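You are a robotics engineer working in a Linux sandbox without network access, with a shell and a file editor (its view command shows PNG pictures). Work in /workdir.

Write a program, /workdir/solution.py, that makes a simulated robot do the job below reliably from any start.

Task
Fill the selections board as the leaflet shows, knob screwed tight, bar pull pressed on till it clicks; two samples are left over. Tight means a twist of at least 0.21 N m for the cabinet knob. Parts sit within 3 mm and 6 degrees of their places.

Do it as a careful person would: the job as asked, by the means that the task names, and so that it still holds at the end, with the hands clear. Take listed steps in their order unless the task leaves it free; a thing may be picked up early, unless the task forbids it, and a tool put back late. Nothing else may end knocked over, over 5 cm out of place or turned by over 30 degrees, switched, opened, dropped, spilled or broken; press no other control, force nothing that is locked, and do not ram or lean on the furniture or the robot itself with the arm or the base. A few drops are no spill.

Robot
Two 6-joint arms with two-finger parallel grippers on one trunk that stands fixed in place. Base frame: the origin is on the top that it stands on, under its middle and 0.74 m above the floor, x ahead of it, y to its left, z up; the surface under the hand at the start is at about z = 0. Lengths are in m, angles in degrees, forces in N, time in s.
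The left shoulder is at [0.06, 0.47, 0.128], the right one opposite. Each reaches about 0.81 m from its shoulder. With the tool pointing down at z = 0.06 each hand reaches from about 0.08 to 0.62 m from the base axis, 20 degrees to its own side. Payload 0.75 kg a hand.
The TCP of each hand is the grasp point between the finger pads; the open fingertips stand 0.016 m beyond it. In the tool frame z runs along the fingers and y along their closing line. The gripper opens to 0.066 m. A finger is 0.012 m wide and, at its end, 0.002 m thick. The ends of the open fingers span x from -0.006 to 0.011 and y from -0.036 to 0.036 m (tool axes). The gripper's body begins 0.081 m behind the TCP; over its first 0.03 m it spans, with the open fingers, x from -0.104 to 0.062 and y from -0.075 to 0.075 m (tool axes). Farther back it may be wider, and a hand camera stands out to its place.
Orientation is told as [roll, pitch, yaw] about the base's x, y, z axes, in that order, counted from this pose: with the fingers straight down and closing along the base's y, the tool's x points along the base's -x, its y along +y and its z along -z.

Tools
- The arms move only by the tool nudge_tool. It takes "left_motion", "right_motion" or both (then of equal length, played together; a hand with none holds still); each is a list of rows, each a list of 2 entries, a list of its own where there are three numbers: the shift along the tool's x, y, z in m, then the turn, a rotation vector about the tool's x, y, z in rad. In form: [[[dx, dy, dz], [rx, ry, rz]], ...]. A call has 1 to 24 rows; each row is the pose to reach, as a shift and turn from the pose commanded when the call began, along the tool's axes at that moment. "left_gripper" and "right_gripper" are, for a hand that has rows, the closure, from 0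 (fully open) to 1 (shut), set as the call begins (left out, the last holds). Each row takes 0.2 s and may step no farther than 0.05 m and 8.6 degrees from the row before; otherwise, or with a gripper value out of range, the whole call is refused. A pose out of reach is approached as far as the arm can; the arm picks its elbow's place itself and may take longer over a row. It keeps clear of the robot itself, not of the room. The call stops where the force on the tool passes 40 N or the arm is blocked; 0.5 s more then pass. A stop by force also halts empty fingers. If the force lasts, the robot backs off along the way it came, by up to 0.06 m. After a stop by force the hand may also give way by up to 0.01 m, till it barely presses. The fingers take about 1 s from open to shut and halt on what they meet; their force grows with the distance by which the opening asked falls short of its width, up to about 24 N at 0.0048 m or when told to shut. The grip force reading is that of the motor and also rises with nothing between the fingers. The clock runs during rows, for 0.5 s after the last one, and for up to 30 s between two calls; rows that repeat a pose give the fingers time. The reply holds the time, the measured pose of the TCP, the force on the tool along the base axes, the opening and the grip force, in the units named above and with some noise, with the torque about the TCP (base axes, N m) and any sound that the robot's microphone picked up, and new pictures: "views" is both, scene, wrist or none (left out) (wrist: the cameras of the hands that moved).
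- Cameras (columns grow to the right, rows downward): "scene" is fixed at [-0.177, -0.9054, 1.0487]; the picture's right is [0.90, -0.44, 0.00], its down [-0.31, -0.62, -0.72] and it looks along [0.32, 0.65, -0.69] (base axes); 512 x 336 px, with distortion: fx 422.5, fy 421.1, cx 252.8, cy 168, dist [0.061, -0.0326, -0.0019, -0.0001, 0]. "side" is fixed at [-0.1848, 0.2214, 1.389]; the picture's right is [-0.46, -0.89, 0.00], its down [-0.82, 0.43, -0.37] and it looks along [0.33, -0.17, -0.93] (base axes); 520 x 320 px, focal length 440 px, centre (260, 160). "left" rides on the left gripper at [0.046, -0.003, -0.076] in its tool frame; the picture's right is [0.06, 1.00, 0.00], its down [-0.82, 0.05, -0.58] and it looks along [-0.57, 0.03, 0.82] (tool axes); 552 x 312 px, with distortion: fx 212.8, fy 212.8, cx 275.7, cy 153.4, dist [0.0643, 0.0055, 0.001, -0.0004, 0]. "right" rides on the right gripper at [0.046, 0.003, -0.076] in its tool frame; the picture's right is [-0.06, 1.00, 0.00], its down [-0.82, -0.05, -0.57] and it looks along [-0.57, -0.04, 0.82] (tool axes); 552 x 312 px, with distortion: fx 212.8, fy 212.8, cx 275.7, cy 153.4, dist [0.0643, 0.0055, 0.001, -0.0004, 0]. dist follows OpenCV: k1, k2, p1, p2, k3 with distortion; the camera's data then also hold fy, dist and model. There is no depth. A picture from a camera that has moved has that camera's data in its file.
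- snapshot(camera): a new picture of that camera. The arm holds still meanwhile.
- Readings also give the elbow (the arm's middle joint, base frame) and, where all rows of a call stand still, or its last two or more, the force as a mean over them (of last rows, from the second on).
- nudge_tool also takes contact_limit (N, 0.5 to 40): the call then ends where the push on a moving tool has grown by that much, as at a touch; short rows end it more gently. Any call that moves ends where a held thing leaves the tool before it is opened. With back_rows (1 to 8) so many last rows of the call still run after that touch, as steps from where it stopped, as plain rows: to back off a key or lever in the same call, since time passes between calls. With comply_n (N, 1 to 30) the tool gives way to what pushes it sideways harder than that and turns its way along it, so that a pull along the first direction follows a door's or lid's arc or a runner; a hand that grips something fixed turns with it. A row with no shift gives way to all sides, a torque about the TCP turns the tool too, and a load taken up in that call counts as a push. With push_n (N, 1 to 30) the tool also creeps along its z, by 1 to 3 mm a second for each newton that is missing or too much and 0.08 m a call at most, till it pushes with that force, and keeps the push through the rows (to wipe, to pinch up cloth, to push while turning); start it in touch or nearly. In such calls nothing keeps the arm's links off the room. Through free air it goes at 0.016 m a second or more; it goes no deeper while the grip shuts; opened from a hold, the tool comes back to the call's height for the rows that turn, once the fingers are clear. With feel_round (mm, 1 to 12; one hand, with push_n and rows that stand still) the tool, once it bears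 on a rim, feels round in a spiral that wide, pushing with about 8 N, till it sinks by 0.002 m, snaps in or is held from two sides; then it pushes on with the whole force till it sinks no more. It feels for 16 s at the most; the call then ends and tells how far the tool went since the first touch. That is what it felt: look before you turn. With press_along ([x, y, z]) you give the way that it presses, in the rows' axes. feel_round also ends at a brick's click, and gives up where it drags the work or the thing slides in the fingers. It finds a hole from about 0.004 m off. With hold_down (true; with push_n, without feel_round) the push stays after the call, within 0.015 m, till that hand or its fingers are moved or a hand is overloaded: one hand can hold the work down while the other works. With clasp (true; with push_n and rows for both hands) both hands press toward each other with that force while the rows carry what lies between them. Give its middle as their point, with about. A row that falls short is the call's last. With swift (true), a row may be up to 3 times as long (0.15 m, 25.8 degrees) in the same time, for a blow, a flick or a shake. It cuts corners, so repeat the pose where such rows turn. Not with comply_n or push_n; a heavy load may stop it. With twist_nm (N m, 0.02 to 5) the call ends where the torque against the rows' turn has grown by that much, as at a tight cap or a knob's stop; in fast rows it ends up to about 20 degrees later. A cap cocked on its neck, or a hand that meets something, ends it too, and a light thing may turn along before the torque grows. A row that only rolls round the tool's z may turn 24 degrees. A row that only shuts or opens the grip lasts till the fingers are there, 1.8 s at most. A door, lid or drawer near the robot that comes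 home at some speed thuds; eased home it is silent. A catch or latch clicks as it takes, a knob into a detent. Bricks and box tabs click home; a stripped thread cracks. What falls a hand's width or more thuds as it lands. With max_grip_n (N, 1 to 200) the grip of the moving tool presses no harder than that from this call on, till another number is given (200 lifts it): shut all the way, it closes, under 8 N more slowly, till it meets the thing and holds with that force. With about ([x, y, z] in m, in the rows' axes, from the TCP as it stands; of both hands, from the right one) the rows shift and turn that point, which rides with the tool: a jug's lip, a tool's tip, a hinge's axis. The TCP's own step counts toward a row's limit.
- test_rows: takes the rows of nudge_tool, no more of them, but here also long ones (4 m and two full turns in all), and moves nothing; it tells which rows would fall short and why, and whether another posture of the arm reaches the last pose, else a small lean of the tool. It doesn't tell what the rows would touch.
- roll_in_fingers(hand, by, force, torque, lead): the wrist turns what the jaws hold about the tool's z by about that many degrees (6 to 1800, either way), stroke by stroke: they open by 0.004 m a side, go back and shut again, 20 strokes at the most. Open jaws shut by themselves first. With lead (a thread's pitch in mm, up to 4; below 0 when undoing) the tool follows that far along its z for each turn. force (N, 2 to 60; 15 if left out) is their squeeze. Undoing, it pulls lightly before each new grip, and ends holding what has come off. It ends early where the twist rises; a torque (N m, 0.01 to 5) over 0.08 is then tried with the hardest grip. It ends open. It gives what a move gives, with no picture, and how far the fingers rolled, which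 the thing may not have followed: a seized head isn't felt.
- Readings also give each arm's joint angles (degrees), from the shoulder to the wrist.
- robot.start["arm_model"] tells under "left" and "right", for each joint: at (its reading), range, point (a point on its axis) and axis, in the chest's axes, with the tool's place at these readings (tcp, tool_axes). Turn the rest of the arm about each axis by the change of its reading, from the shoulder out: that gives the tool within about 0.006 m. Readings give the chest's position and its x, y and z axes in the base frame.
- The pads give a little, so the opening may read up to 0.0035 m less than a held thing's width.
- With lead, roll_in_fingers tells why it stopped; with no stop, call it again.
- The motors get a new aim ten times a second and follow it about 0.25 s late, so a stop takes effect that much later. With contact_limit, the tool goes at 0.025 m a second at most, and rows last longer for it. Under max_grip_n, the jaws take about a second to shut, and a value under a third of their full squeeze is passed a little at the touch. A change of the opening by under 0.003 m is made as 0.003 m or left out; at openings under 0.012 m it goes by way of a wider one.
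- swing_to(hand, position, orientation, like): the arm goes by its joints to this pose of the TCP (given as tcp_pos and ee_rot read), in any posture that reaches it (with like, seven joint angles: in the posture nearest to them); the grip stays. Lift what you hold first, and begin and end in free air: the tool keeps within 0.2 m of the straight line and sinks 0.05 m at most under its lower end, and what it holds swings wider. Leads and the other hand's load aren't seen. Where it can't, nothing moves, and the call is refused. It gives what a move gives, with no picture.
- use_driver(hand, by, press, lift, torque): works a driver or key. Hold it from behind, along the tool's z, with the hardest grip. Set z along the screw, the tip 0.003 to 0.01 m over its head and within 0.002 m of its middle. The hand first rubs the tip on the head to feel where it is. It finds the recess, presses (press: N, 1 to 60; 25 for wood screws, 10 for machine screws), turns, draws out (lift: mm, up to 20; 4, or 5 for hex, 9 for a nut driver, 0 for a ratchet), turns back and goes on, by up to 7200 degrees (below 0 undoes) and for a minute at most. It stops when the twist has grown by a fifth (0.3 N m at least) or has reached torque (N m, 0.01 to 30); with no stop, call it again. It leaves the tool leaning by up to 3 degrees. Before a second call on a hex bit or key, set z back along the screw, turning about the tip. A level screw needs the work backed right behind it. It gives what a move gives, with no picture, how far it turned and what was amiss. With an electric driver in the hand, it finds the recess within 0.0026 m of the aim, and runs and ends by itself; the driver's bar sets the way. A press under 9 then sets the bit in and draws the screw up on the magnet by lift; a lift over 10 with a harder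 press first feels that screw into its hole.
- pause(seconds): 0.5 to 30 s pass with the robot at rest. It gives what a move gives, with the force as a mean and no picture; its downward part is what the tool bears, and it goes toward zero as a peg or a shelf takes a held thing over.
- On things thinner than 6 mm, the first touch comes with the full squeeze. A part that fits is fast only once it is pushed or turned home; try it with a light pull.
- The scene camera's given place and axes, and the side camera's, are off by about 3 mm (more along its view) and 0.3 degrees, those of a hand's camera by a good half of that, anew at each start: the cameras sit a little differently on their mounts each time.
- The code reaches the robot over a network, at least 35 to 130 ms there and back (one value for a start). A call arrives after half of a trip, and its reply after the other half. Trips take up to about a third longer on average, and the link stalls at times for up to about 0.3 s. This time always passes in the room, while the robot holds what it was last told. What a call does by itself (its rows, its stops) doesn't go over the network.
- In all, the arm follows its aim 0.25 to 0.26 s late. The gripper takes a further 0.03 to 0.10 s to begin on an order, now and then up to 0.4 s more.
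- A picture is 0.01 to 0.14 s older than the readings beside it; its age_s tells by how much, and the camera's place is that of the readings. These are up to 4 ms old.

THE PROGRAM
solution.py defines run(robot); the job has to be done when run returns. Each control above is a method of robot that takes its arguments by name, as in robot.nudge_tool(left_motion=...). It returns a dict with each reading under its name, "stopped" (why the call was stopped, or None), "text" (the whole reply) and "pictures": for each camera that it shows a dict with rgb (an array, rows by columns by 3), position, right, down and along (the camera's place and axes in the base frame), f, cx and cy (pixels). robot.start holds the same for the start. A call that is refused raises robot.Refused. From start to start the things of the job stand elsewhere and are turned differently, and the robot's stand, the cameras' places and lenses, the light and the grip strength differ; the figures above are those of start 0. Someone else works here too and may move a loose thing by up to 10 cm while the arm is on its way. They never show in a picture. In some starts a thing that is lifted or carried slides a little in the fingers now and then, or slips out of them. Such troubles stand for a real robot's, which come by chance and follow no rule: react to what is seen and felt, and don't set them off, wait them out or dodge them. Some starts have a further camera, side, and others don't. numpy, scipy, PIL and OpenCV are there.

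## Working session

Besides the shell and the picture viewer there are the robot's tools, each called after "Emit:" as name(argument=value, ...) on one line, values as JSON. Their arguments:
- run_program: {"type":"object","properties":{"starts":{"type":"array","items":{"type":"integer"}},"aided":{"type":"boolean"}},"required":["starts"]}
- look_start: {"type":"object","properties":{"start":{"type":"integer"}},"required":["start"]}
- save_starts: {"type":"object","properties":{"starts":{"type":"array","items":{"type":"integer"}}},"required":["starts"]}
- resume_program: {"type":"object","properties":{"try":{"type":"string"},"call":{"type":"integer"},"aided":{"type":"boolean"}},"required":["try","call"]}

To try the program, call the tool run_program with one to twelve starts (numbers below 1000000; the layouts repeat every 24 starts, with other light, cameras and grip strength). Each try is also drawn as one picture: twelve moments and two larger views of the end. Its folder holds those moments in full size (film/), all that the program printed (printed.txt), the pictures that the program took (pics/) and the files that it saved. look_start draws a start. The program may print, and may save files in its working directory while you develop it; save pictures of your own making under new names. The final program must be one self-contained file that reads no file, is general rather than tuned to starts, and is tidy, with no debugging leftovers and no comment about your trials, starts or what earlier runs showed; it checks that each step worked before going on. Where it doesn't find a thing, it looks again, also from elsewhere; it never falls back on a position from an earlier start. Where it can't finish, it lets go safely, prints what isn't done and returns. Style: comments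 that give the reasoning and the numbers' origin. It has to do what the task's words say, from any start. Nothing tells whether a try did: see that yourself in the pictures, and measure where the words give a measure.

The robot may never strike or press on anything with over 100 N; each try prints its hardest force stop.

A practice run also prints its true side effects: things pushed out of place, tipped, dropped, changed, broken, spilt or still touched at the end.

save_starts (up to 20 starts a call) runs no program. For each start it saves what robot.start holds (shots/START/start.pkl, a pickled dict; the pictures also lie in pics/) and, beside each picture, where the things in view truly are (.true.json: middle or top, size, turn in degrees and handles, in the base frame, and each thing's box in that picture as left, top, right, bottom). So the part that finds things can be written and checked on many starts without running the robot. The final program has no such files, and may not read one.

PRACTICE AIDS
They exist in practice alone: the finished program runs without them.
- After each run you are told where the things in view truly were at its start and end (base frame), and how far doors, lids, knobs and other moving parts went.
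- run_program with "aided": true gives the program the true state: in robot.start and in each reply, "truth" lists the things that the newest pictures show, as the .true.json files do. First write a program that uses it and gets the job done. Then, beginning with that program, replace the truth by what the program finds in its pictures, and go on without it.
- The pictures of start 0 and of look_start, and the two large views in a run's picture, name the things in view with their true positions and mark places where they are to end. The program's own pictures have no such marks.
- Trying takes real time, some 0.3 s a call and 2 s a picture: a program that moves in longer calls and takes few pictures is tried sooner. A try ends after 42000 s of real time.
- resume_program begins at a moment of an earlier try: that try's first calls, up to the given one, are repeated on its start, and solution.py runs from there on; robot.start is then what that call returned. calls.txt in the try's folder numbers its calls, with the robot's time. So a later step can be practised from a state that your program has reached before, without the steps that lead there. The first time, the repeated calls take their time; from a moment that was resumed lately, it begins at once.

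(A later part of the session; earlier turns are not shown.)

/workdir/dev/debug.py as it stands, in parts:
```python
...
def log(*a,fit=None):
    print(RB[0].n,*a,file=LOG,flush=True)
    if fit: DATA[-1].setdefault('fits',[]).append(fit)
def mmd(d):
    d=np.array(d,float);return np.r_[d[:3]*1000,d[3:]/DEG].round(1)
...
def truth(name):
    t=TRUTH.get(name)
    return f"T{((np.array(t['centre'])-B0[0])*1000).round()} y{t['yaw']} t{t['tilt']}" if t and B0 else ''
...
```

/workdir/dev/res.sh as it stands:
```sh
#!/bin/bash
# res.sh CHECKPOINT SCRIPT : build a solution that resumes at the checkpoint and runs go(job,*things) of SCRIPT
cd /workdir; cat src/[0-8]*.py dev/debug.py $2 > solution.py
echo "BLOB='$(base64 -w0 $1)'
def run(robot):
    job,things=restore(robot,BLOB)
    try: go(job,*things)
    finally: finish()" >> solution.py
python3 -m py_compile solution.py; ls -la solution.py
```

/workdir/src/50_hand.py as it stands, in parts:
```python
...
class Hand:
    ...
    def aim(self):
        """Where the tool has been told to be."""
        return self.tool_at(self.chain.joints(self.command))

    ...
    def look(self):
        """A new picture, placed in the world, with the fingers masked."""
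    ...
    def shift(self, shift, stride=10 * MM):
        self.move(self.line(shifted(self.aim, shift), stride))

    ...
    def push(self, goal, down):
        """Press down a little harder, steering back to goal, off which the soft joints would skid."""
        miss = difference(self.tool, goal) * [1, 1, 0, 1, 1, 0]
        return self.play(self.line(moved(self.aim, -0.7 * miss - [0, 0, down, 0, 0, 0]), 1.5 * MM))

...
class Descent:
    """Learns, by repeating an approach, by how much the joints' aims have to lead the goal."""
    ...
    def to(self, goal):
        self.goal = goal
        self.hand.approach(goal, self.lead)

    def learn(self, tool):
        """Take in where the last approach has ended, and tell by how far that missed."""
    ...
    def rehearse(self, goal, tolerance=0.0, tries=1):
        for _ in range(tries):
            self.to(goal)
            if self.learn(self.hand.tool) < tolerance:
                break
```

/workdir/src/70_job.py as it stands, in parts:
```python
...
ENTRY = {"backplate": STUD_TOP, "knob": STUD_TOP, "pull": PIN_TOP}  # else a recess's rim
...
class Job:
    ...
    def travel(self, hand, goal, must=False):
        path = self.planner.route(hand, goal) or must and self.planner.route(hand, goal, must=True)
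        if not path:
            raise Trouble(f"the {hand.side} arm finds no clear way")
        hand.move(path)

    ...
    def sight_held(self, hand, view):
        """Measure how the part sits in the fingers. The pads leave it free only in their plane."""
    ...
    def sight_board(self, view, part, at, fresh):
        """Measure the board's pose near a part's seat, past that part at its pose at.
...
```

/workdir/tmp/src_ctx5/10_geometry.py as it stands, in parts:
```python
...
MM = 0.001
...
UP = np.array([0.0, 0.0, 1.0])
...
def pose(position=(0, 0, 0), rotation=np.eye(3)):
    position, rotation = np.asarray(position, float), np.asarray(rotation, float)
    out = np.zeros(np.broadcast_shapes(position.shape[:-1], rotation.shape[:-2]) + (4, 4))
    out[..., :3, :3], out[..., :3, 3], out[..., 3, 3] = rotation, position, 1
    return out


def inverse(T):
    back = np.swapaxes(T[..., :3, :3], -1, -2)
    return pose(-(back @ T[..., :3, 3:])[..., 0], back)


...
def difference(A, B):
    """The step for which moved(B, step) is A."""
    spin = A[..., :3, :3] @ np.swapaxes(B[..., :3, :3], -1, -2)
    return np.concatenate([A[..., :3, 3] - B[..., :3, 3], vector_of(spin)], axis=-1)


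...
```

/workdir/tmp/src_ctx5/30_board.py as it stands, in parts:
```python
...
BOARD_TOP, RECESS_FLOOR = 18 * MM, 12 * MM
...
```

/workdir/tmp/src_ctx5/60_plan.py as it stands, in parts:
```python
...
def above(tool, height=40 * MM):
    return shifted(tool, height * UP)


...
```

```bash
cd /workdir && for s in 2 5 9 12; do echo == $s; grep -E 'landed|pushed|TROUBLE|board 4|board 12|!!' runs/022_start$s/log.txt | cut -c1-150 | sed -n '4,40p'; done
```

```text
== 2
132   board 4 [-1.7 -1.1 -0.1  0.   0.2 -0.3] 0.69
135   board 4 [-1.5 -1.2 -0.2  0.1  0.  -0.2] 0.7
142 TROUBLE the knob is not where it was T[  52. -337.   15.] y-17.0 t0
226   board 4 [-1.2 -1.1  0.1 -0.  -0.  -0.3] 0.79
236 landed [-0.3 -0.4 -1.9  0.3  0.1 -0. ] [1.3 0.4 3.9]
237 pushed knob [-0.3 -0.3 -4.1  0.3  0.1 -0.1] [ 4.4  4.8 13.9] 
239   board 4 [-8.6 -5.2  0.1 -0.  -0.  -1.8] 0.69
246 landed [-0.6 -0.1 -1.5  0.   0.  -0. ] [2.  2.2 3.7]
247 pushed knob [-0.4 -0.3 -3.9 -0.   0.1 -0.1] [ 2.4  2.6 12.9] 
249   board 4 [-16.5  -9.2   0.   -0.   -0.   -3.5] 0.69
256 landed [ 0.6 -0.3 -1.7  0.  -0.1 -0.1] [1.7 1.5 3.4]
257 pushed knob [-0.2  0.2 -4.3  0.1 -0.  -0.1] [ 1.8  1.6 13.8] 
259   board 4 [-23.1 -12.4  -0.1  -0.   -0.   -4.9] 0.7
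264 landed [-0.8  0.1 -1.   0.1 -0.1 -0. ] [1.4 2.1 5. ]
265 pushed knob [-0.3  0.1 -4.2  0.   0.   0. ] [ 2.3  2.6 15.7] 
267   board 4 [-30.2 -15.8  -0.1  -0.1   0.   -6.4] 0.72
274 landed [-0.2 -0.6 -2.6 -0.1  0.   0.1] [1.9 1.4 2.9]
275 pushed knob [-0.3 -0.4 -4.2  0.  -0.   0.1] [ 2.3  2.4 13.3] 
277   board 4 [-38.3 -20.   -0.1  -0.1   0.1  -8.1] 0.7
284 landed [ 0.5  1.  -0.   0.1  0.  -0.1] [0.8 0.1 8.6]
285 pushed knob [ 0.7  1.2  0.   0.5 -0.2 -0.1] [ 1.6  0.1 18.4] 
294 landed [ 2.1 -0.7 -0.3  0.1 -0.1  0. ] [ 4.1  3.2 10.4]
295 pushed knob [ 2.5  0.  -0.2  0.6 -0.3  0.1] [-0.6 -2.5 18.8] 
304 landed [-2.2  0.3 -0.5  0.2 -0.1 -0.2] [2.2 2.  8.6]
305 pushed knob [-1.9  1.4 -0.6  0.5 -0.1 -0.3] [ 1.   0.2 16.2] 
305 TROUBLE the knob does not go into its place T[   0. -114.   59.] y166.0 t2
393   board 4 [-38.3 -20.1   0.2  -0.   -0.   -8.2] 0.81
403 landed [-0.8 -0.4 -1.9 -0.   0.1  0.1] [1.7 1.9 3.5]
404 pushed knob [-0.3  0.  -4.1  0.1  0.   0.1] [ 3.4  3.5 13.2] 
406   board 4 [-44.9 -24.4   0.3  -0.1   0.   -9.5] 0.66
413 landed [ 0.3  0.4 -0.3 -0.   0.1 -0.1] [1.7 1.4 8.6]
414 pushed knob [-0.1  0.9 -0.8  0.4  0.1 -0.2] [-2.7 -3.7 15. ] 
423 landed [ 0.5  0.1 -2.1  0.1  0.1 -0.1] [1.2 0.7 3.4]
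424 pushed knob [-0.1  0.2 -4.4  0.1  0.  -0.1] [ 1.6  0.4 16.4] 
426   board 4 [-53.  -27.7  -0.1  -0.1   0.  -11.2] 0.7
431 landed [ 0.2  1.3 -0.4  0.2  0.1  0. ] [ 2.7  2.7 10.2]
432 pushed knob [ 0.1  2.4 -0.8  0.8 -0.1 -0.1] [ 1.1  1.1 18. ] 
== 5
124   board 4 [ 0.1 -0.4 -0.   0.   0.1  0. ] 0.92
127   board 4 [-0.  -0.3  0.1  0.1 -0.   0. ] 0.91
146   board 4 [ 0.4  0.   0.1 -0.  -0.   0. ] 0.97
152 landed [ 0.2 -0.3 -2.3 -0.1  0.  -0.1] [2.  1.1 3.7]
153 pushed knob [ 0.4 -0.4 -3.6 -0.1 -0.  -0.1] [ 2.   1.2 16.3] 
155   board 4 [-8.4 -4.5  0.3 -0.   0.1 -1.8] 0.91
162 landed [ 0.4 -0.3 -2.1  0.   0.1  0. ] [0.6 0.  4.1]
163 pushed knob [ 0.9 -0.5 -2.9  0.1  0.1  0.1] [ 0.5  0.3 17.5] 
164 !! nudge_tool ['stopped in row 4 (right hand): the held thing left the tool; the commanded pose is now the measured one']
164 TROUBLE the knob has slipped out of the fingers T[  24. -103.   56.] y-86.0 t0
248   board 4 [-15.7  -7.8   0.2  -0.   -0.   -3.4] 0.95
258 landed [ 1.7  1.3  3.5  0.5 -0.4  0. ] [-2.2 -2.5 18. ]
259 pushed knob [ 1.7  5.1 -3.7  1.1 -0.8  0.3] [ 0.7 -0.3 15. ] 
268 landed [ 1.5  0.8  0.4  0.1 -0.2  0.2] [ 1.   0.9 11.9]
269 pushed knob [ 2.4  3.  -0.3  0.6 -0.6  0.2] [ 0.5  1.9 19.3] 
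278 landed [ 1.7  0.1  0.2  0.1 -0.  -0. ] [ 3.2  3.3 10. ]
279 pushed knob [ 2.6  2.3 -0.1  0.7 -0.4  0.1] [ 0.9  2.6 16.6] 
288 landed [ 0.5  1.4 -0.4  0.1 -0.  -0. ] [0.5 1.3 8.4]
289 pushed knob [ 0.6  4.  -3.   0.6 -0.3  0.1] [-0.6  0.4 12.2] 
296 landed [ 0.5  0.3  0.6  0.1 -0.1  0.2] [1.4 2.  9.9]
297 pushed knob [ 1.7  2.6 -0.   0.8 -0.5  0.2] [ 0.9  1.4 18.1] 
306 landed [ 0.7  2.  -0.3  0.3 -0.2  0.2] [0.4 0.9 9. ]
307 pushed knob [ 0.5  4.4 -2.3  0.7 -0.4  0.3] [ 2.   3.3 14.9] 
316 landed [ 1.6  0.3 -0.2 -0.1 -0.3  0.1] [-0.1 -0.8  8.5]
317 pushed knob [ 2.4  2.  -0.5  0.4 -0.7  0.2] [ 2.1  2.8 17.2] 
320 landed [-0.2  2.  -0.7  0.1 -0.1 -0.2] [1.9 1.4 8.8]
321 pushed knob [-0.1  3.8 -3.3  0.5 -0.5  0.1] [ 3.2  4.5 14.9] 
321 TROUBLE the knob does not go into its place T[  24. -100.   58.] y10.0 t11
411 TROUBLE the knob is not where it was T[ -17. -127.   45.] y-176.0 t180
492 TROUBLE the fingers do not get down round the knob T[ -17. -127.   45.] y-176.0 t180
564 TROUBLE the knob is not where it was T[ -17. -127.   45.] y-176.0 t180
== 9
128   board 4 [-0.1 -1.   0.2  0.   0.2 -0. ] 0.82
131   board 4 [-0.1 -0.8  0.3  0.1 -0.   0. ] 0.82
143 !! nudge_tool ['stopped in row 5 (right hand): the held thing left the tool; the commanded pose is now the measured one']
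143 TROUBLE the knob has slipped out of the fingers T[ -28. -450.   15.] y-30.0 t0
226   board 4 [-0.4 -0.4 -0.5 -0.1  0.  -0.1] 0.93
230 landed [ 0.7 -0.5 -1.5 -0.  -0.1 -0.1] [1.4 0.6 2.5]
231 pushed knob [ 0.3 -0.8 -3.4 -0.1  0.1 -0.1] [-1.  -1.6 15.3] 
233   board 4 [-7.3 -4.6  0.1 -0.2  0.1 -1.6] 0.88
240 landed [-0.1 -0.9 -1.9 -0.1  0.1 -0.1] [1.6 1.  3.4]
241 pushed knob [-0.2 -1.3 -3.8  0.   0.1 -0.1] [-0.5 -1.4 14.7] 
243   board 4 [-15.7  -9.1  -0.1  -0.2   0.2  -3.4] 0.87
248 landed [ 0.6 -0.8 -0.7 -0.2  0.  -0.1] [0.9 1.5 8.2]
249 pushed knob [ 0.6 -0.8 -5.   0.2  0.1  0.1] [-0.9 -2.3 12.2] 
255   board 4 [-15.9  -9.4   0.1   0.1   0.   -3.2] 0.83
258   board 4 [-15.7  -9.4  -0.4  -0.1  -0.   -3.2] 0.87
275   board 4 [-28.6 -12.6   0.4   0.    0.1  -3.4] 0.28
275   board 12 [-28.6 -12.3  -0.    0.   -0.1  -3.4] 0.29
275 TROUBLE the board does not show as expected T[  24. -111.   68.] y-18.0 t3
280 !! nudge_tool ['stopped in row 8 (right hand): the force on the tool passed its limit at 40 N (the readings are from after the stop); the commande
281 !! nudge_tool ["stopped in row 6 (right hand): the force on the tool changed by as much as was asked; the commanded pose now lies on the row's lin
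365   board 4 [-28.  -15.2   0.   -0.    0.   -2.8] 0.29
365   board 12 [-29.3 -14.6  -0.1  -0.   -0.   -3.6] 0.31
365 TROUBLE the board does not show as expected T[  25. -113.   65.] y-34.0 t2
369 !! nudge_tool ['stopped in row 3 (right hand): the held thing left the tool; the commanded pose is now the measured one']
447 TROUBLE the knob is not where it was T[  17. -124.   55.] y-120.0 t0
526 !! nudge_tool ['stopped in row 5 (right hand): the held thing left the tool; the commanded pose is now the measured one']
526 TROUBLE the knob has slipped out of the fingers T[  19. -122.   55.] y-119.0 t0
== 12
128 landed [-0.2  0.8 -1.   0.2 -0.5  0. ] [2.7 2.5 3.5]
129 pushed backplate [ 0.3  0.9 -3.1  0.4 -0.6  0. ] [ 1.9  3.3 14.4] 
138 landed [-0.4  0.8 -2.1  0.3 -0.2  0.2] [1.6 2.6 3.9]
139 pushed backplate [ 0.3  0.4 -4.7  0.4 -0.3  0.3] [ 2.4  2.6 14.1] 
143   board 4 [-1.3 -1.  -0.   0.1  0.1 -0.2] 0.94
146   board 4 [-1.  -1.   0.1  0.1  0.  -0.3] 0.93
163   board 4 [-0.9 -1.3 -0.3 -0.1 -0.  -0.3] 0.97
169 landed [-0.   0.3 -0.6  0.   0.2  0. ] [2.2 2.9 9.2]
170 pushed knob [ 0.1  0.5 -0.7  0.4 -0.  -0.1] [ 0.4 -0.5 17. ] 
172   board 4 [-9.3 -5.3 -0.1 -0.   0.  -2. ] 0.97
175 landed [ 0.4  0.3 -1.5  0.1 -0.1 -0.2] [0.9 1.1 4.1]
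176 pushed knob [ 0.1  0.1 -3.1  0.2 -0.2 -0.1] [ 2.3  1.8 14.8] 
178   board 4 [-16.3  -8.8  -0.   -0.    0.   -3.6] 0.96
181 landed [ 0.2  0.7  0.1 -0.   0.  -0.1] [-0.2 -0.4  7.2]
182 pushed knob [ 0.4  0.4 -3.8 -0.   0.  -0.1] [ 0.9  0.4 15. ] 
184   board 4 [-23.9 -13.2   0.2  -0.    0.   -5.2] 0.97
189 landed [-0.9  0.9  0.4 -0.1 -0.2  0.1] [ 1.2  0.8 10.3]
190 pushed knob [ 0.   2.1 -0.3  0.3 -0.5  0. ] [-1.2 -2.1 18.7] 
195 landed [ 0.4  0.6 -1.7  0.1 -0.  -0.2] [0.3 0.9 3.7]
196 pushed knob [ 0.3  0.5 -3.8  0.1 -0.1 -0. ] [ 1.5  0.9 15.7] 
198   board 4 [-31.8 -16.8   0.1  -0.1   0.   -6.9] 0.98
205 landed [ 1.6  0.7  0.6  0.2 -0.2  0. ] [ 2.5  1.4 12.7]
206 pushed knob [ 2.2  1.7 -0.5  0.5 -0.4 -0.4] [ 0.9 -0.6 19.6] 
215 landed [ 0.8 -0.1 -1.   0.1 -0.1  0. ] [1.3 0.9 3.4]
216 pushed knob [ 0.4  0.4 -3.5  0.2 -0.1 -0.1] [-0.6 -1.9 17.4] 
218   board 4 [-39.2 -20.6   0.   -0.    0.   -8.4] 0.97
223 landed [-0.1  0.4 -1.7 -0.1 -0.1  0.1] [1.5 1.2 3.8]
224 pushed knob [-0.1  0.2 -3.5 -0.2 -0.   0.1] [ 0.1 -2.4 16.5] 
224 TROUBLE the knob does not go into its place T[   1. -115.   55.] y125.0 t0
313   board 4 [-40.8 -21.4   0.   -0.    0.   -8.8] 0.97
323 landed [ 0.7 -0.4 -0.9 -0.1 -0.1 -0. ] [1.3 1.2 3.9]
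324 pushed knob [ 0.3  0.1 -3.5  0.  -0.1 -0.1] [-0.8 -1.2 15. ] 
326   board 4 [-47.6 -25.1   0.1  -0.1   0.1 -10.2] 0.93
331 landed [-0.3  0.3 -1.8  0.1 -0.   0.2] [1.1 0.8 2.8]
332 pushed knob [-0.1  0.2 -3.4  0.1 -0.  -0.1] [ 0.  -2.2 16.7] 
334   board 4 [-55.6 -28.4   0.   -0.1   0.1 -11.8] 0.93
337 landed [ 0.2  0.8  0.7  0.2 -0.  -0.1] [ 1.2  3.4 11.3]
```

```bash
cd /workdir; ls runs/022_start*/ck*; cat > tmp/e1.py <<'EOF'
def go(self,hold):
    hand, part, scene = hold.hand, hold.hand.held, self.scene
    seat = pose(scene.seat(part)[:3, 3], (inverse(scene.board) @ hold.pose)[:3, :3])
    entry = ENTRY.get(part.name, BOARD_TOP) - seat[2, 3]
    def goal(height, offset=(0, 0)): return scene.board @ above(seat, height) @ inverse(hand.grip) @ pose([*offset, 0])
    def measure(fresh):
        view = hand.look();self.sight_held(hand, view);self.sight_board(view, part, view.tool @ hand.grip, fresh);return view.tool
    def where(): return mmd(difference(hand.tool @ hand.grip, goal(entry) @ hand.grip))[:3]
    self.travel(hand, goal(entry + 25 * MM));measure(True)
    descent = Descent(hand);descent.rehearse(goal(entry + 8 * MM))
    for offset in np.array([(2.5,0),(-2.5,0),(1.5,0),(-1.5,0),(0,1.5),(0,-1.5),(0,0)])*MM:
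        for _ in range(3):
            descent.to(goal(entry + 3 * MM, offset));tool = measure(False);descent.learn(tool)
            miss = difference(tool @ hand.grip, goal(entry + 3 * MM, offset) @ hand.grip)
            if np.hypot(*miss[:2]) < 0.5 * MM and abs(miss[2]) < MM: break
        descent.to(goal(entry - 2 * MM, offset));a0=hand.aim[2,3]
        log('X landed',offset*1000,mmd(difference(goal(entry,offset),goal(entry)))[:2],where(),hand.force)
        for k in range(5):
            hand.push(goal(entry,offset),1.3*MM);log('X   push',where(),hand.force,hand.heard)
        for k in range(14):
            hand.shift(3*MM*UP,1.5*MM);log('X   pull',round((hand.aim[2,3]-a0)*1000,1),where(),hand.force,hand.heard,truth('board'))
            if where()[2]>4 and hand.force[2]>-6: break
        hand.shift(20*MM*UP,2*MM);measure(True)
        log('X board',truth('board'),truth('knob'))
EOF
dev/res.sh runs/022_start2/ck_*set_in_knob.bin tmp/e1.py 2>&1 | tail -3
```

```text
runs/022_start12/ck_109_set_in_backplate.bin
runs/022_start12/ck_146_fit_knob.bin
runs/022_start12/ck_146_make_fast_backplate.bin
runs/022_start12/ck_159_set_in_knob.bin
runs/022_start12/ck_309_set_in_knob.bin
runs/022_start12/ck_465_set_in_knob.bin
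runs/022_start12/ck_543_make_fast_knob.bin
runs/022_start12/ck_689_fit_pull.bin
runs/022_start12/ck_800_set_in_pull.bin
runs/022_start12/ck_841_make_fast_pull.bin
runs/022_start12/ck_95_fit_backplate.bin
runs/022_start2/ck_113_set_in_backplate.bin
runs/022_start2/ck_135_fit_knob.bin
runs/022_start2/ck_135_make_fast_backplate.bin
runs/022_start2/ck_222_set_in_knob.bin
runs/022_start2/ck_389_set_in_knob.bin
runs/022_start2/ck_552_set_in_knob.bin
runs/022_start2/ck_710_set_in_knob.bin
runs/022_start2/ck_95_fit_backplate.bin
runs/022_start5/ck_108_set_in_backplate.bin
runs/022_start5/ck_127_fit_knob.bin
runs/022_start5/ck_127_make_fast_backplate.bin
runs/022_start5/ck_142_set_in_knob.bin
runs/022_start5/ck_245_set_in_knob.bin
runs/022_start5/ck_95_fit_backplate.bin
runs/022_start9/ck_110_set_in_backplate.bin
runs/022_start9/ck_131_fit_knob.bin
runs/022_start9/ck_131_make_fast_backplate.bin
runs/022_start9/ck_222_set_in_knob.bin
runs/022_start9/ck_272_set_in_knob.bin
runs/022_start9/ck_362_set_in_knob.bin
runs/022_start9/ck_95_fit_backplate.bin
SyntaxError: source code string cannot contain null bytes
-rw-r--r-- 1 agent agent 1987676 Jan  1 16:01 solution.py
```

```bash
cd /workdir && dev/res.sh runs/022_start12/ck_159_set_in_knob.bin tmp/e1.py; sed -n '158,161p' runs/022_start12/calls.txt
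```

```text
-rw-r--r-- 1 agent agent 1196174 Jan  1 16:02 solution.py
158 251.2 s nudge_tool
159 251.2 s snapshot
160 251.6 s test_rows
161 256.7 s nudge_tool
```

Emit:
resume_program(try="022_start12", call=159, aided=true)

```text
start 12: the program ran to its end; ended at 504 s after 176 calls; force stops 0; side effects: door knob is still touched; picture: runs/023_start12/film.png
truly, at the start (base frame, m): oak flooring sample middle [0.494, 0.441, 0.01], turned -112.0 degrees; walnut flooring sample middle [0.432, 0.223, 0.01], turned 88.0 degrees; marble counter sample middle [0.289, 0.373, 0.01], turned 12.0 degrees; granite counter sample middle [0.1, 0.118, 0.01], turned -157.0 degrees; teal hexagon tile middle [0.368, -0.453, 0.009], turned -1.0 degrees; orange hexagon tile middle [0.102, -0.094, 0.009], turned -31.0 degrees; green paint puck middle [0.1, -0.208, 0.009], turned -146.0 degrees; blue paint puck middle [0.468, -0.106, 0.009], turned 151.0 degrees; yellow paint puck middle [0.411, -0.388, 0.009], turned -166.0 degrees; knob backplate middle [0.252, -0.424, 0.005], turned -18.0 degrees; cabinet knob middle [0.379, -0.324, 0.015], turned -18.0 degrees; bar pull middle [0.419, -0.249, 0.007], turned 75.0 degrees; selections board middle [0.305, -0.01, 0.023], turned -90.0 degrees; ash flooring sample middle [0.36, 0.3, 0.01], turned -90.0 degrees; pink paint puck middle [0.222, -0.31, 0.009], turned -90.0 degrees; selections leaflet middle [0.614, 0.007, 0.133], turned -92.0 degrees
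truly, at the end (base frame, m): oak flooring sample middle [0.494, 0.441, 0.01], turned -112.0 degrees; walnut flooring sample middle [0.432, 0.223, 0.01], turned 88.0 degrees; marble counter sample middle [0.289, 0.373, 0.01], turned 12.0 degrees; granite counter sample middle [0.1, 0.118, 0.01], turned -157.0 degrees; teal hexagon tile middle [0.368, -0.453, 0.009], turned -1.0 degrees; orange hexagon tile middle [0.102, -0.094, 0.009], turned -31.0 degrees; green paint puck middle [0.1, -0.208, 0.009], turned -146.0 degrees; blue paint puck middle [0.468, -0.106, 0.009], turned 151.0 degrees; yellow paint puck middle [0.411, -0.388, 0.009], turned -166.0 degrees; knob backplate middle [0.342, -0.108, 0.03], turned 44.0 degrees; cabinet knob middle [0.337, -0.113, 0.097], turned 134.0 degrees; bar pull middle [0.419, -0.249, 0.007], turned 75.0 degrees; selections board middle [0.303, -0.013, 0.023], turned -91.0 degrees; pink paint puck middle [0.222, -0.31, 0.009], turned -90.0 degrees; ash flooring sample middle [0.36, 0.3, 0.01], turned -90.0 degrees; selections leaflet middle [0.614, 0.007, 0.133], turned -92.0 degrees
calls 335
```

```bash
cd /workdir && grep ' X ' runs/023_start12/log.txt | cut -c1-110 | sed 's/ y-9[01].0//'
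```

```text
171 X landed [2.5 0. ] [ 2.2 -1.3] [ 1.7 -0.5 -0.2] [0.2 0.8 8.4]
172 X   push [ 1.9 -0.5 -0.2] [ 3.9  3.2 12.6] 
173 X   push [ 1.9 -0.4 -0.1] [-5.9 -5.3  8.2] 
174 X   push [ 1.9 -0.4 -0.2] [-6.8 -6.9 10.2] 
175 X   push [ 2.  -0.3 -0.1] [-2.1 -1.1 13.2] 
176 X   push [ 2.  -0.3 -0.2] [-1.  -0.4 14.2] 
177 X   pull -3.5 [ 2.  -0.3 -0.2] [-2.8 -4.3  9.4]  T[-1. -1. 23.] t0
178 X   pull -0.5 [ 1.6 -0.6 -0.2] [-4.8 -4.7  3. ]  T[-1. -1. 23.] t0
179 X   pull 2.5 [ 0.8 -2.1 -0.1] [-4.3 -4.5  0.9]  T[-1. -1. 23.] t0
180 X   pull 5.5 [ 0.  -3.4 -0.2] [-5.6 -6.1 -0.6]  T[-1. -1. 23.] t0
181 X   pull 8.5 [-0.9 -4.6  1.3] [-6.9 -8.9 -2.3]  T[-1. -1. 23.] t0
182 X   pull 11.5 [-0.6 -5.1  2.3] [-6.7 -7.1 -3.1]  T[-1. -1. 23.] t0
183 X   pull 14.5 [-0.6 -5.5  3.7] [-5.5 -6.9 -3.9]  T[-1. -1. 23.] t0
184 X   pull 17.5 [-0.3 -5.9  5.9] [-4.  -5.4 -4.3]  T[-1. -1. 23.] t0
186 X board T[-1. -1. 23.] t0 T[  38. -103.   78.] y134.0 t3
193 X landed [-2.5  0. ] [-2.2  1.3] [-1.7  2.5  0.1] [ 3.1  2.8 10.2]
194 X   push [-1.6  2.4  0.1] [ 5.   4.1 11.5] 
195 X   push [-1.5  2.6  0.1] [ 3.6  3.8 14. ] 
196 X   push [-1.5  2.6  0.1] [ 3.5  3.  13.6] 
197 X   push [-1.5  2.6  0.1] [ 1.5  2.2 13.1] 
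198 X   push [-1.5  2.6  0.1] [-0.4  0.7 14. ] 
199 X   pull -3.5 [-1.5  2.6  0.1] [ 3.5  3.1 10.7]  T[-1. -1. 23.] t0
200 X   pull -0.5 [-2.8  0.8  0.2] [-2.3 -1.6  5.5]  T[-1. -1. 23.] t0
201 X   pull 2.5 [-4.2 -0.6  0.2] [-2.2 -0.8  2.9]  T[-1. -1. 23.] t0
202 X   pull 5.5 [-6.  -2.4  0.4] [-5.  -6.1 -0.1]  T[-1. -1. 23.] t0
203 X   pull 8.5 [-6.8 -4.   0.5] [-3.8 -5.  -1.8]  T[-1. -1. 23.] t0
204 X   pull 11.5 [-7.8 -4.9  1.3] [-4.3 -5.7 -3.8]  T[-1. -1. 23.] t0
205 X   pull 14.5 [-7.6 -4.6  3. ] [-4.2 -5.4 -4.7]  T[-1. -1. 23.] t0
206 X   pull 17.5 [-7.6 -4.5  4.5] [ 0.8  0.2 -3.9]  T[-1. -1. 23.] t0
208 X board T[-1. -1. 23.] t0 T[  31. -101.   78.] y134.0 t3
213 X landed [1.5 0. ] [ 1.3 -0.8] [ 0.7  0.9 -2.7] [1.4 0.9 4.1]
214 X   push [ 0.4  0.6 -3.9] [0.9 1.1 8.6] 
215 X   push [ 0.5  0.6 -4. ] [ 3.   4.9 11.9] 
216 X   push [ 0.5  0.7 -4.1] [ 4.2  5.2 11.4] 
217 X   push [ 0.6  0.8 -4. ] [ 2.5  5.  13.8] 
218 X   push [ 0.6  0.8 -4. ] [ 1.1  3.2 11.7] 
219 X   pull -3.5 [ 0.6  0.7 -4. ] [-1.6  0.1  6.2]  T[ 0. -1. 23.] t0
220 X   pull -0.5 [ 0.6  0.6 -4. ] [-2.4 -0.8 -0.6]  T[ 0. -1. 23.] t0
221 X   pull 2.5 [ 0.4  0.2 -3.6] [-4.4 -3.2 -3.1]  T[ 0. -1. 23.] t0
222 X   pull 5.5 [ 0.3  0.3 -2.4] [-2.   0.3 -3.4]  T[ 0. -1. 23.] t0
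223 X   pull 8.5 [ 0.2  0.  -1.2] [-1.9  2.2 -6.8]  T[ 0. -1. 23.] t0
224 X   pull 11.5 [ 0.4 -3.6  0.2] [ 1.3  2.5 -1.3]  T[ 0. -1. 23.] t0
225 X   pull 14.5 [-0.1 -6.8  0.8] [-0.8  1.8 -5.2]  T[ 0. -1. 23.] t0
226 X   pull 17.5 [-0.1 -6.8  1.8] [ 1.2  1.8 -4.2]  T[ 0. -1. 23.] t0
227 X   pull 20.5 [-0.8 -7.8  2.9] [-0.2  0.6 -6.3]  T[ 0. -1. 23.] t0
228 X   pull 23.5 [-0.5 -8.   4.5] [ 0.9  1.3 -6.7]  T[ 0. -1. 23.] t0
229 X   pull 26.5 [-1.1 -8.3  7.9] [-0.1  1.3 -6.8]  T[ 0. -1. 23.] t0
230 X   pull 29.5 [-0.6 -8.6 11.2] [ 1.3  2.3 -7.8]  T[ 0. -1. 23.] t0
231 X   pull 32.5 [-0.2 -8.3 12.9] [ 1.  1. -7.]  T[ 0. -1. 23.] t0
232 X   pull 35.5 [-0.6 -8.5 17.1] [ 0.8  0.9 -6.3]  T[ 0. -1. 23.] t0
234 X board T[ 0. -1. 23.] t0 T[  39. -104.   96.] y134.0 t2
239 X landed [-1.5  0. ] [-1.3  0.8] [-0.2  0.5 -1.5] [1.1 0.9 3.2]
240 X   push [ 0.   0.3 -3.6] [0.7 0.1 5.3] 
241 X   push [ 0.   0.3 -3.7] [ 6.3  5.1 11. ] 
242 X   push [ 0.   0.3 -3.8] [ 5.5  4.1 11.7] 
243 X   push [ 0.1  0.4 -3.7] [ 6.1  4.8 12.4] 
244 X   push [ 0.1  0.4 -3.8] [ 4.9  3.8 13. ] 
245 X   pull -3.5 [ 0.1  0.4 -3.7] [3.7 0.4 6.8]  T[-1. -1. 23.] t0
246 X   pull -0.5 [ 0.1  0.4 -3.7] [ 2.  -2.1  3.1]  T[-1. -1. 23.] t0
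247 X   pull 2.5 [-0.   0.4 -3.7] [-0.3 -3.4 -5.8]  T[-1. -1. 23.] t0
248 X   pull 5.5 [-0.3 -0.2 -2.8] [ 1.2 -0.8 -4.9]  T[-1. -1. 23.] t0
249 X   pull 8.5 [-0.8 -0.2 -1.5] [ 1.3 -0.6 -6.7]  T[-1. -1. 23.] t0
250 X   pull 11.5 [-6.2  0.6  0.6] [-0.1  0.7 -2.4]  T[-1. -1. 23.] t0
251 X   pull 14.5 [-7.3 -0.6  0.9] [ 1.1  0.8 -3.9]  T[-1. -1. 23.] t0
252 X   pull 17.5 [-8.3 -2.   1.5] [ 0.2 -0.5 -6.1]  T[-1. -1. 23.] t0
253 X   pull 20.5 [-8.5 -2.   3.1] [ 0.9  0.4 -6.2]  T[-1. -1. 23.] t0
254 X   pull 23.5 [-8.8 -1.2  5.3] [ 1.1 -0.1 -7.3]  T[-1. -1. 23.] t0
255 X   pull 26.5 [-8.9 -1.5  7.7] [ 1.3  0.5 -7.7]  T[-1. -1. 23.] t0
256 X   pull 29.5 [-9.1 -1.6 11. ] [ 1.   0.8 -7.1]  T[-1. -1. 23.] t0
257 X   pull 32.5 [-8.8 -1.2 14.3] [ 1.6  1.7 -7.4]  T[-1. -1. 23.] t0
258 X   pull 35.5 [-9.3 -1.5 16.7] [ 0.9  1.1 -7.5]  T[-1. -1. 23.] t0
260 X board T[-1. -1. 23.] t0 T[ 31. -96.  95.] y134.0 t2
267 X landed [0.  1.5] [-0.8 -1.3] [ 0.2 -0.2 -1.3] [0.1 2.2 3.5]
268 X   push [-0.   0.  -3.6] [3.8 5.  4.7] 
269 X   push [-0.1  0.  -3.6] [4.2 5.2 6.2] 
270 X   push [-0.1  0.  -3.6] [7.4 7.7 9. ] 
271 X   push [-0.1  0.  -3.7] [3.8 4.6 6.7] 
272 X   push [-0.1  0.  -3.7] [3.8 4.5 7.9] 
273 X   pull -3.5 [-0.1  0.  -3.7] [6.5 7.6 4.2]  T[-1. -1. 23.] t0
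274 X   pull -0.5 [-0.1 -0.1 -3.7] [ 5.7  6.4 -0.5]  T[-1. -1. 23.] t0
275 X   pull 2.5 [-0.5 -0.7 -3.7] [ 4.   5.  -4.8]  T[-1. -2. 23.] t0
276 X   pull 5.5 [-0.9 -1.  -1.8] [ 2.9  3.9 -4.3]  T[-1. -2. 23.] t0
277 X   pull 8.5 [-1.7 -1.9 -1.1] [ 2.2  5.4 -6.8]  T[-2. -2. 23.] t0
278 X   pull 11.5 [-2.6 -2.6 -0.3] [ 2.6  5.  -9.2]  T[-2. -3. 23.] t0
279 X   pull 14.5 [-5.8 -6.3  0.7] [ 2.1  2.9 -4.6]  T[-2. -3. 23.] t0
280 X   pull 17.5 [-6.3 -7.1  1.2] [ 1.6  3.  -4.9]  T[-2. -3. 23.] t0
281 X   pull 20.5 [-7.1 -8.4  2.1] [ 1.2  0.8 -7.2]  T[-2. -3. 23.] t0
282 X   pull 23.5 [-7.4 -8.3  5. ] [ 1.2  1.6 -7.3]  T[-2. -3. 23.] t0
283 X   pull 26.5 [-7.  -8.1  9.8] [ 0.4  0.7 -6.7]  T[-2. -3. 23.] t0
284 X   pull 29.5 [-7.1 -8.2 12.1] [ 1.   1.7 -6.6]  T[-2. -3. 23.] t0
285 X   pull 32.5 [-7.  -8.  15.5] [ 0.7 -0.1 -7. ]  T[-2. -3. 23.] t0
286 X   pull 35.5 [-6.5 -8.  18. ] [ 1.2  1.3 -7.2]  T[-2. -3. 23.] t0
288 X board T[-2. -3. 23.] t0 T[  32. -104.   97.] y134.0 t3
295 X landed [ 0.  -1.5] [0.8 1.3] [ 0.7  0.8 -1.1] [0.8 2.  4. ]
296 X   push [ 0.6  0.2 -3.8] [ 0.5 -0.5  4.5] 
297 X   push [ 0.6  0.2 -3.8] [-2.1 -3.2  8.5] 
298 X   push [ 0.7  0.4 -4. ] [-0.1 -0.8 14.3] 
299 X   push [ 0.7  0.4 -3.9] [ -7.  -10.7  11.1] 
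300 X   push [ 0.7  0.4 -3.9] [-6.2 -9.  13.9] 
301 X   pull -3.5 [ 0.7  0.4 -3.9] [ -7.4 -10.4   9.3]  T[-2. -3. 23.] t0
302 X   pull -0.5 [ 0.7  0.4 -3.9] [ -8.5 -12.    3.8]  T[-2. -3. 23.] t0
303 X   pull 2.5 [ 0.6  0.2 -3.9] [-10.5 -13.9  -1.7]  T[-2. -3. 23.] t0
304 X   pull 5.5 [ 0.7  0.6 -3.5] [-8.1 -9.8 -1.5]  T[-2. -3. 23.] t0
305 X   pull 8.5 [ 0.4  0.6 -2.2] [-3.2 -6.  -3.4]  T[-2. -3. 23.] t0
306 X   pull 11.5 [-0.   1.4 -0.2] [-3.4 -4.3 -3.7]  T[-2. -3. 23.] t0
307 X   pull 14.5 [-0.2  1.4  1.8] [-2.5 -4.1 -4.5]  T[-2. -3. 23.] t0
308 X   pull 17.5 [-0.8  0.8  2.7] [-1.6 -2.  -4.5]  T[-2. -3. 23.] t0
309 X   pull 20.5 [-0.5  1.1  4.7] [-1.3 -1.7 -5.9]  T[-2. -3. 23.] t0
311 X board T[-2. -3. 23.] t0 T[ 35. -96.  81.] y134.0 t1
314 X landed [0. 0.] [0. 0.] [ 0.5  0.8 -0.5] [2.3 3.  9.2]
315 X   push [ 0.2  0.3 -3.9] [6.2 5.9 9.2] 
316 X   push [ 0.2  0.4 -4. ] [5.  5.1 9.9] 
317 X   push [ 0.3  0.4 -4. ] [ 4.6  3.9 12. ] 
318 X   push [ 0.3  0.5 -4. ] [ 5.1  6.3 11.7] 
319 X   push [ 0.3  0.5 -4. ] [0.1 0.1 9.4] 
320 X   pull -3.5 [ 0.3  0.5 -3.9] [-2.5 -2.5  4.3]  T[-2. -3. 23.] t0
321 X   pull -0.5 [ 0.3  0.5 -3.9] [-2.  -2.8 -0.8]  T[-2. -3. 23.] t0
322 X   pull 2.5 [-0.1  0.1 -3.7] [-1.  -1.6 -3.9]  T[-2. -3. 23.] t0
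323 X   pull 5.5 [-0.3 -0.2 -1.7] [-2.1 -1.2 -4.7]  T[-2. -3. 23.] t0
324 X   pull 8.5 [-0.4 -0.2 -1.2] [-0.9  0.4 -6.2]  T[-2. -3. 23.] t0
325 X   pull 11.5 [-2.8 -3.1  0.6] [-2.1 -3.3 -4. ]  T[-2. -3. 23.] t0
326 X   pull 14.5 [-3.3 -3.9  1.5] [-3.  -2.7 -4.6]  T[-2. -3. 23.] t0
327 X   pull 17.5 [-3.2 -3.2  4. ] [-1.7 -3.6 -5.8]  T[-2. -3. 23.] t0
328 X   pull 20.5 [-3.4 -3.6  5.4] [-1.4  0.1 -6. ]  T[-2. -3. 23.] t0
329 X   pull 23.5 [-4.1 -4.3  6.1] [-0.2  0.5 -6.9]  T[-2. -3. 23.] t0
330 X   pull 26.5 [-4.2 -4.6  9. ] [ 0.9  0.5 -7.8]  T[-2. -3. 23.] t0
331 X   pull 29.5 [-3.5 -3.7 11.9] [ 1.   0.3 -7. ]  T[-2. -3. 23.] t0
332 X   pull 32.5 [-3.9 -3.9 13.8] [ 1.5  2.1 -6.9]  T[-2. -3. 23.] t0
333 X   pull 35.5 [-4.  -4.3 18.3] [ 1.   1.2 -7. ]  T[-2. -3. 23.] t0
335 X board T[-2. -3. 23.] t0 T[  32. -103.   97.] y134.0 t3
```

```bash
cd /workdir; awk '$1>535' runs/022_start12/log.txt | grep -E 'stroke|twists|regrip|after|press|pushed|landed|TROUBLE|!!|plan|seated|put' | cut -c1-170
```

```text
543 seated knob [ 0.   0.4  2.   0.8 -0.1  0. ] 1.65 rise 2.2 T[ -62. -155.   55.] y-156.0 t0
553  regrip [-0.  -0.1  3.  -0.1  0.1  0.2]
555  stroke None 0.046 0.0292 [-0.9 -0.7 -0.6] T[ -62. -155.   55.] y115.0 t0
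556  stroke None 0.031 0.0291 [-1.3 -1.2  0.1] T[ -62. -155.   54.] y26.0 t0
557  stroke None -0.009 0.0286 [3.6 5.3 0.3] T[ -63. -156.   54.] y-63.0 t0
557  after [-1.   0.8 -1.  -0.2  0.3 84.6] T[ -63. -156.   54.] y-63.0 t0
567  regrip [ 0.2 -0.1  2.6 -0.1 -0.   0.1]
569  stroke None 0.025 0.0287 [-1.2 -0.3  0. ] T[ -63. -156.   54.] y-149.0 t0
570  stroke None 0.054 0.0287 [ 2.4  3.4 -0.9] T[ -63. -156.   54.] y120.0 t0
571  stroke None 0.013 0.0287 [ 2.1  0.4 -1. ] T[ -63. -156.   53.] y28.0 t0
571  after [ 0.1 -0.8 -1.5 -0.3  0.4 83.9] T[ -63. -156.   53.] y28.0 t0
581  regrip [-0.2  0.7  2.3  0.2 -0.1  0.1]
583  stroke None 0.059 0.0304 [2.6 3.5 1.3] T[ -63. -156.   53.] y-59.0 t0
584  stroke None 0.037 0.0304 [0.  0.7 0.3] T[ -63. -156.   53.] y-150.0 t0
585  stroke None 0.026 0.0304 [2.4 2.3 1.7] T[ -63. -156.   53.] y117.0 t0
585  after [ 0.2 -0.4 -0.1 -0.2  0.2 84.1] T[ -63. -156.   53.] y117.0 t0
595  regrip [-0.1  0.4  3.3  0.   0.2 -0.1]
597  stroke None 0.001 0.0308 [-0.6 -0.6  0.5] T[ -63. -156.   52.] y26.0 t0
598  stroke None 0.043 0.0308 [-1.2 -3.2  2.8] T[ -63. -156.   52.] y-65.0 t0
599  stroke None 0.02 0.0304 [0.3 0.8 2.4] T[ -63. -156.   52.] y-154.0 t0
599  after [-0.4  0.5  1.6 -0.1  0.2 84.4] T[ -63. -156.   52.] y-154.0 t0
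610  regrip [ 0.3  0.5  2.4  0.2 -0.2 -0.4]
612  stroke None 0.009 0.0308 [ 0.5  0.8 -0.3] T[ -63. -156.   52.] y115.0 t0
613  stroke None 0.05 0.0308 [ 1.   1.1 -0.2] T[ -63. -156.   51.] y26.0 t0
614  stroke None -0.033 0.0304 [ 1.6  2.5 -0.2] T[ -63. -156.   51.] y-64.0 t0
614  after [-0.3  1.1 -0.1  0.  -0.  84.3] T[ -63. -156.   51.] y-64.0 t0
628  regrip [-0.2  1.2  3.2  0.1 -0.2  0.3]
630  stroke None 0.08 0.0309 [-2.5 -3.5  3.5] T[ -63. -156.   51.] y-154.0 t0
631  stroke None 0.064 0.0304 [1.4 2.3 7.8] T[ -63. -156.   51.] y118.0 t0
632  stroke None 0.043 0.0304 [-1.1 -2.2  2.6] T[ -63. -156.   50.] y26.0 t0
632  after [-0.2  0.9  1.  -0.1  0.  84.6] T[ -63. -156.   50.] y26.0 t0
644  regrip [-0.2 -0.6  2.2  0.1 -0.2  0.3]
646  stroke None 0.004 0.0304 [0.8 1.3 0. ] T[ -63. -156.   50.] y-60.0 t0
647  stroke None 0.108 0.0304 [2.  1.9 0.7] T[ -63. -156.   50.] y-151.0 t0
648  stroke None 0.065 0.0304 [ 0.5 -0.1  1. ] T[ -63. -156.   50.] y118.0 t0
648  after [ 0.1 -0.8  0.2 -0.2  0.3 84.3] T[ -63. -156.   50.] y118.0 t0
661  regrip [-0.1  0.3  2.5  0.3  0.1 -0.2]
663 !! nudge_tool ['stopped in row 10 (right hand): the torque grew by the amount asked; the commanded pose is now the measured one']
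663  stroke stopped in row 10 (right hand): the torque grew by the amount asked; the commanded pose is now the measured one -0.08 0.0304 [-0.1  0.   3. ] T[ -63. -156.   
663  after [ -2.    0.8   0.1  -0.    0.3 -33.7] T[ -63. -156.   50.] y91.0 t0
673  regrip [ 0.   0.2  2.7 -0.2  0.   0.2]
683  twists 0.06 [0.12 0.13 0.28 0.22 0.21 0.22 0.23 0.22 0.32]
683  after [-0.3  0.3  1.8 -0.2 -0.1 -3.9] T[ -63. -156.   50.] y89.0 t0
689 seated knob [ 0.1  0.1  0.5  0.3 -0.4  0. ] 1.66 rise 0.6 T[ -63. -156.   50.] y89.0 t0
691 plan pull right 9.6 lean -36 54 open [31. 31.] False [  42.   38.   80.  -15.   93.  -26.   -6.   35.   96.   62.   70. -127.]
702 !! nudge_tool ['stopped in row 5 (right hand): the held thing left the tool; the commanded pose is now the measured one']
702 TROUBLE the pull has slipped out of the fingers T[ 110. -243.    7.] y75.0 t90
768 plan pull right 9.1 lean -36 54 open [31. 31.] False [  42.   37.   82.  -15.   93.  -25.   -9.   39.   88.   60.   74. -125.]
784 put pull [ 0.9  1.7  2.9  0.7 -0.1 -0.1]
788 plan pull right 1.1 lean 0 0 open [31. 31.] True [  12.   34.   75.    3.   70.   15.   53.   -2.  123.    3.   58. -103.]
814 landed [ 2.1  1.   0.7  0.1 -0.4  0.3] [ 1.3  1.3 11.7]
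815 pushed pull [ 2.6  2.3 -1.   0.7 -0.7 -0.2] [ 1.1 -2.  24.5] 
824 landed [ 1.5  1.   0.3  0.3 -0.2  0.3] [ 0.9  0.  11.1]
825 pushed pull [ 2.1  2.4 -0.6  0.5 -0.4 -0.3] [-2.8 -6.1 25.8] 
834 landed [ 2.6 -0.1 -1.6 -0.1 -0.2  0. ] [2.6 1.8 3.1]
835 pushed pull [ 3.  -0.1 -7.2  0.  -0.2  0.1] [ 2.6  1.6 10.4] 
841 seated pull [-0.8  0.4 -1.4  0.6  0.2 -0.1] 1.87 rise -1.2 T[ -81. -204.   48.] y69.0 t0
850  press [-0.6  0.4  2.  -0.   0.  -0. ] [1.4 0.5 4.3] 
851  press [-0.2  1.2  1.1  0.1 -0.   0. ] [ 0.  -0.7 10. ] 
852  press [ 0.3  2.   1.2  0.4 -0.2  0. ] [-0.4  1.6 15.1] 
853 !! nudge_tool ['heard: snap']
853  press [-0.2  1.   0.1  0.3 -0.2 -0.4] [-2.8 -3.3 16.3] heard: snap
859 seated pull [0.1 0.1 0.6 0.3 0.3 0.2] 1.87 rise 0.8 T[ -81. -203.   47.] y69.0 t0
```

```bash
cd /workdir && awk '$1>787 && $1<836' runs/022_start12/log.txt | grep -vE 'lead' | cut -c1-150; grep -h 'slipped\|left the tool' runs/0[12]*/log.txt | cut -c1-140; python3 dev/show.py 022_start12 800 812 832
```

```text
788 plan pull right 1.1 lean 0 0 open [31. 31.] True [  12.   34.   75.    3.   70.   15.   53.   -2.  123.    3.   58. -103.]
794 loose pull [-1.   0.6  1.5  0.  -0.  -1.3] 1.71
797 loose pull [-0.1  0.2 -0.  -0.  -0.  -0. ] 1.71
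797 take pull right [ 0.2  0.6  0.5  0.1  0.2 -0. ] 3
800   held [-1.  -0.2 -0.1 -0.1 -1.1  0. ] [0.78 0.76 0.7 ]
804   held [-0.2 -0.1  0.5  0.  -0.1 -0.1] [0.36 0.35 0.34]
804   board 4 [-120.6  -58.     0.2    0.     0.   -20.9] 0.96
807   held [ 0.1 -0.1  2.4  0.   2.5 -0.2] [0.35 0.33 0.36]
807   board 1 [-121.   -57.8   -0.    -0.    -0.   -21. ] 0.98
807  hover [ 2.  -0.7 -1.5 -0.8 -2.4 -0.1]
809   held [ 3.5 -0.1  4.7  0.   5.4  0.1] [0.34 0.2  0.21]
809   board 1 [-120.9  -58.     0.2    0.    -0.1  -21. ] 0.98
809  hover [ 2.5 -1.8 -3.6 -1.2 -2.5 -0.4]
811   held [ 5.7 -0.2  5.3  0.   8.6  0.5] [0.29 0.26 0.21]
811   board 1 [-120.9  -57.9    0.3   -0.    -0.1  -21. ] 0.98
811  hover [ 1.5 -1.   0.8 -1.4 -2.8 -0.2]
813   held [ 5.8 -0.2  5.1  0.   8.8  0.4] [0.35 0.33 0.31]
813   board 1 [-120.8  -57.9    0.2   -0.    -0.1  -21. ] 0.99
813  hover [-0.4 -0.3  0.2  0.2 -0.3  0.2]
814 landed [ 2.1  1.   0.7  0.1 -0.4  0.3] [ 1.3  1.3 11.7]
815 pushed pull [ 2.6  2.3 -1.   0.7 -0.7 -0.2] [ 1.1 -2.  24.5] 
817   held [ 5.4 -0.2  4.7  0.   8.6  0. ] [0.41 0.44 0.38]
817   board 1 [-120.8  -57.9    0.3   -0.    -0.1  -21. ] 0.99
817  hover [ 0.1 -0.9  1.5 -0.1  0.   0.2]
819   held [ 5.3 -0.3  4.6  0.   8.5  0. ] [0.41 0.45 0.38]
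819   board 1 [-120.8  -58.     0.2   -0.    -0.1  -21. ] 1.0
819  hover [-0.1 -0.1 -0.5  0.   0.   0.4]
821   held [ 4.  -0.1  3.6  0.   6.6 -0.1] [0.4  0.4  0.35]
821   board 1 [-120.8  -58.     0.2   -0.    -0.1  -21. ] 1.0
821  hover [-1.6  0.4  0.6  0.7  1.9  0.1]
823   held [ 4.1 -0.1  3.5 -0.   6.7 -0.1] [0.35 0.33 0.29]
823   board 1 [-120.7  -57.9    0.2   -0.    -0.1  -21. ] 0.99
823  hover [ 0.4 -0.4 -0.3 -0.2 -0.2 -0. ]
824 landed [ 1.5  1.   0.3  0.3 -0.2  0.3] [ 0.9  0.  11.1]
825 pushed pull [ 2.1  2.4 -0.6  0.5 -0.4 -0.3] [-2.8 -6.1 25.8] 
827   held [ 3.5 -0.3  3.6  0.   6.3  0.2] [0.45 0.49 0.42]
827   board 1 [-120.7  -58.     0.1   -0.    -0.1  -21. ] 0.99
827  hover [-0.   0.8 -0.2  0.1  0.4 -0.3]
829   held [ 2.4 -0.2  2.5  0.   4.6  0. ] [0.42 0.42 0.42]
829   board 1 [-120.7  -58.     0.3   -0.    -0.1  -21. ] 0.98
829  hover [-0.1  0.7  1.   0.7  1.6  0.1]
831   held [ 2.6 -0.2  2.3 -0.   4.8 -0. ] [0.33 0.35 0.34]
831   board 1 [-120.8  -57.9    0.2   -0.    -0.1  -21. ] 0.96
831  hover [-0.4  0.3  0.4 -0.   0.   0.2]
833   held [ 2.5 -0.2  2.5  0.   4.7  0. ] [0.33 0.38 0.33]
833   board 1 [-120.9  -57.9    0.1   -0.    -0.1  -21. ] 0.98
833  hover [-0.1  0.1 -0.5  0.1  0.1 -0.2]
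834 landed [ 2.6 -0.1 -1.6 -0.1 -0.2  0. ] [2.6 1.8 3.1]
835 pushed pull [ 3.  -0.1 -7.2  0.  -0.2  0.1] [ 2.6  1.6 10.4] 
540 !! nudge_tool ['stopped in row 19 (right hand): the held thing left the tool; the commanded pose is now the measured one']
540 TROUBLE the backplate has slipped out of the fingers T[  34. -122.   35.] y-153.0 t180
702 !! nudge_tool ['stopped in row 5 (right hand): the held thing left the tool; the commanded pose is now the measured one']
702 TROUBLE the pull has slipped out of the fingers T[ 110. -243.    7.] y75.0 t90
164 !! nudge_tool ['stopped in row 4 (right hand): the held thing left the tool; the commanded pose is now the measured one']
164 TROUBLE the knob has slipped out of the fingers T[  24. -103.   56.] y-86.0 t0
143 !! nudge_tool ['stopped in row 5 (right hand): the held thing left the tool; the commanded pose is now the measured one']
143 TROUBLE the knob has slipped out of the fingers T[ -28. -450.   15.] y-30.0 t0
369 !! nudge_tool ['stopped in row 3 (right hand): the held thing left the tool; the commanded pose is now the measured one']
526 !! nudge_tool ['stopped in row 5 (right hand): the held thing left the tool; the commanded pose is now the measured one']
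526 TROUBLE the knob has slipped out of the fingers T[  19. -122.   55.] y-119.0 t0
```

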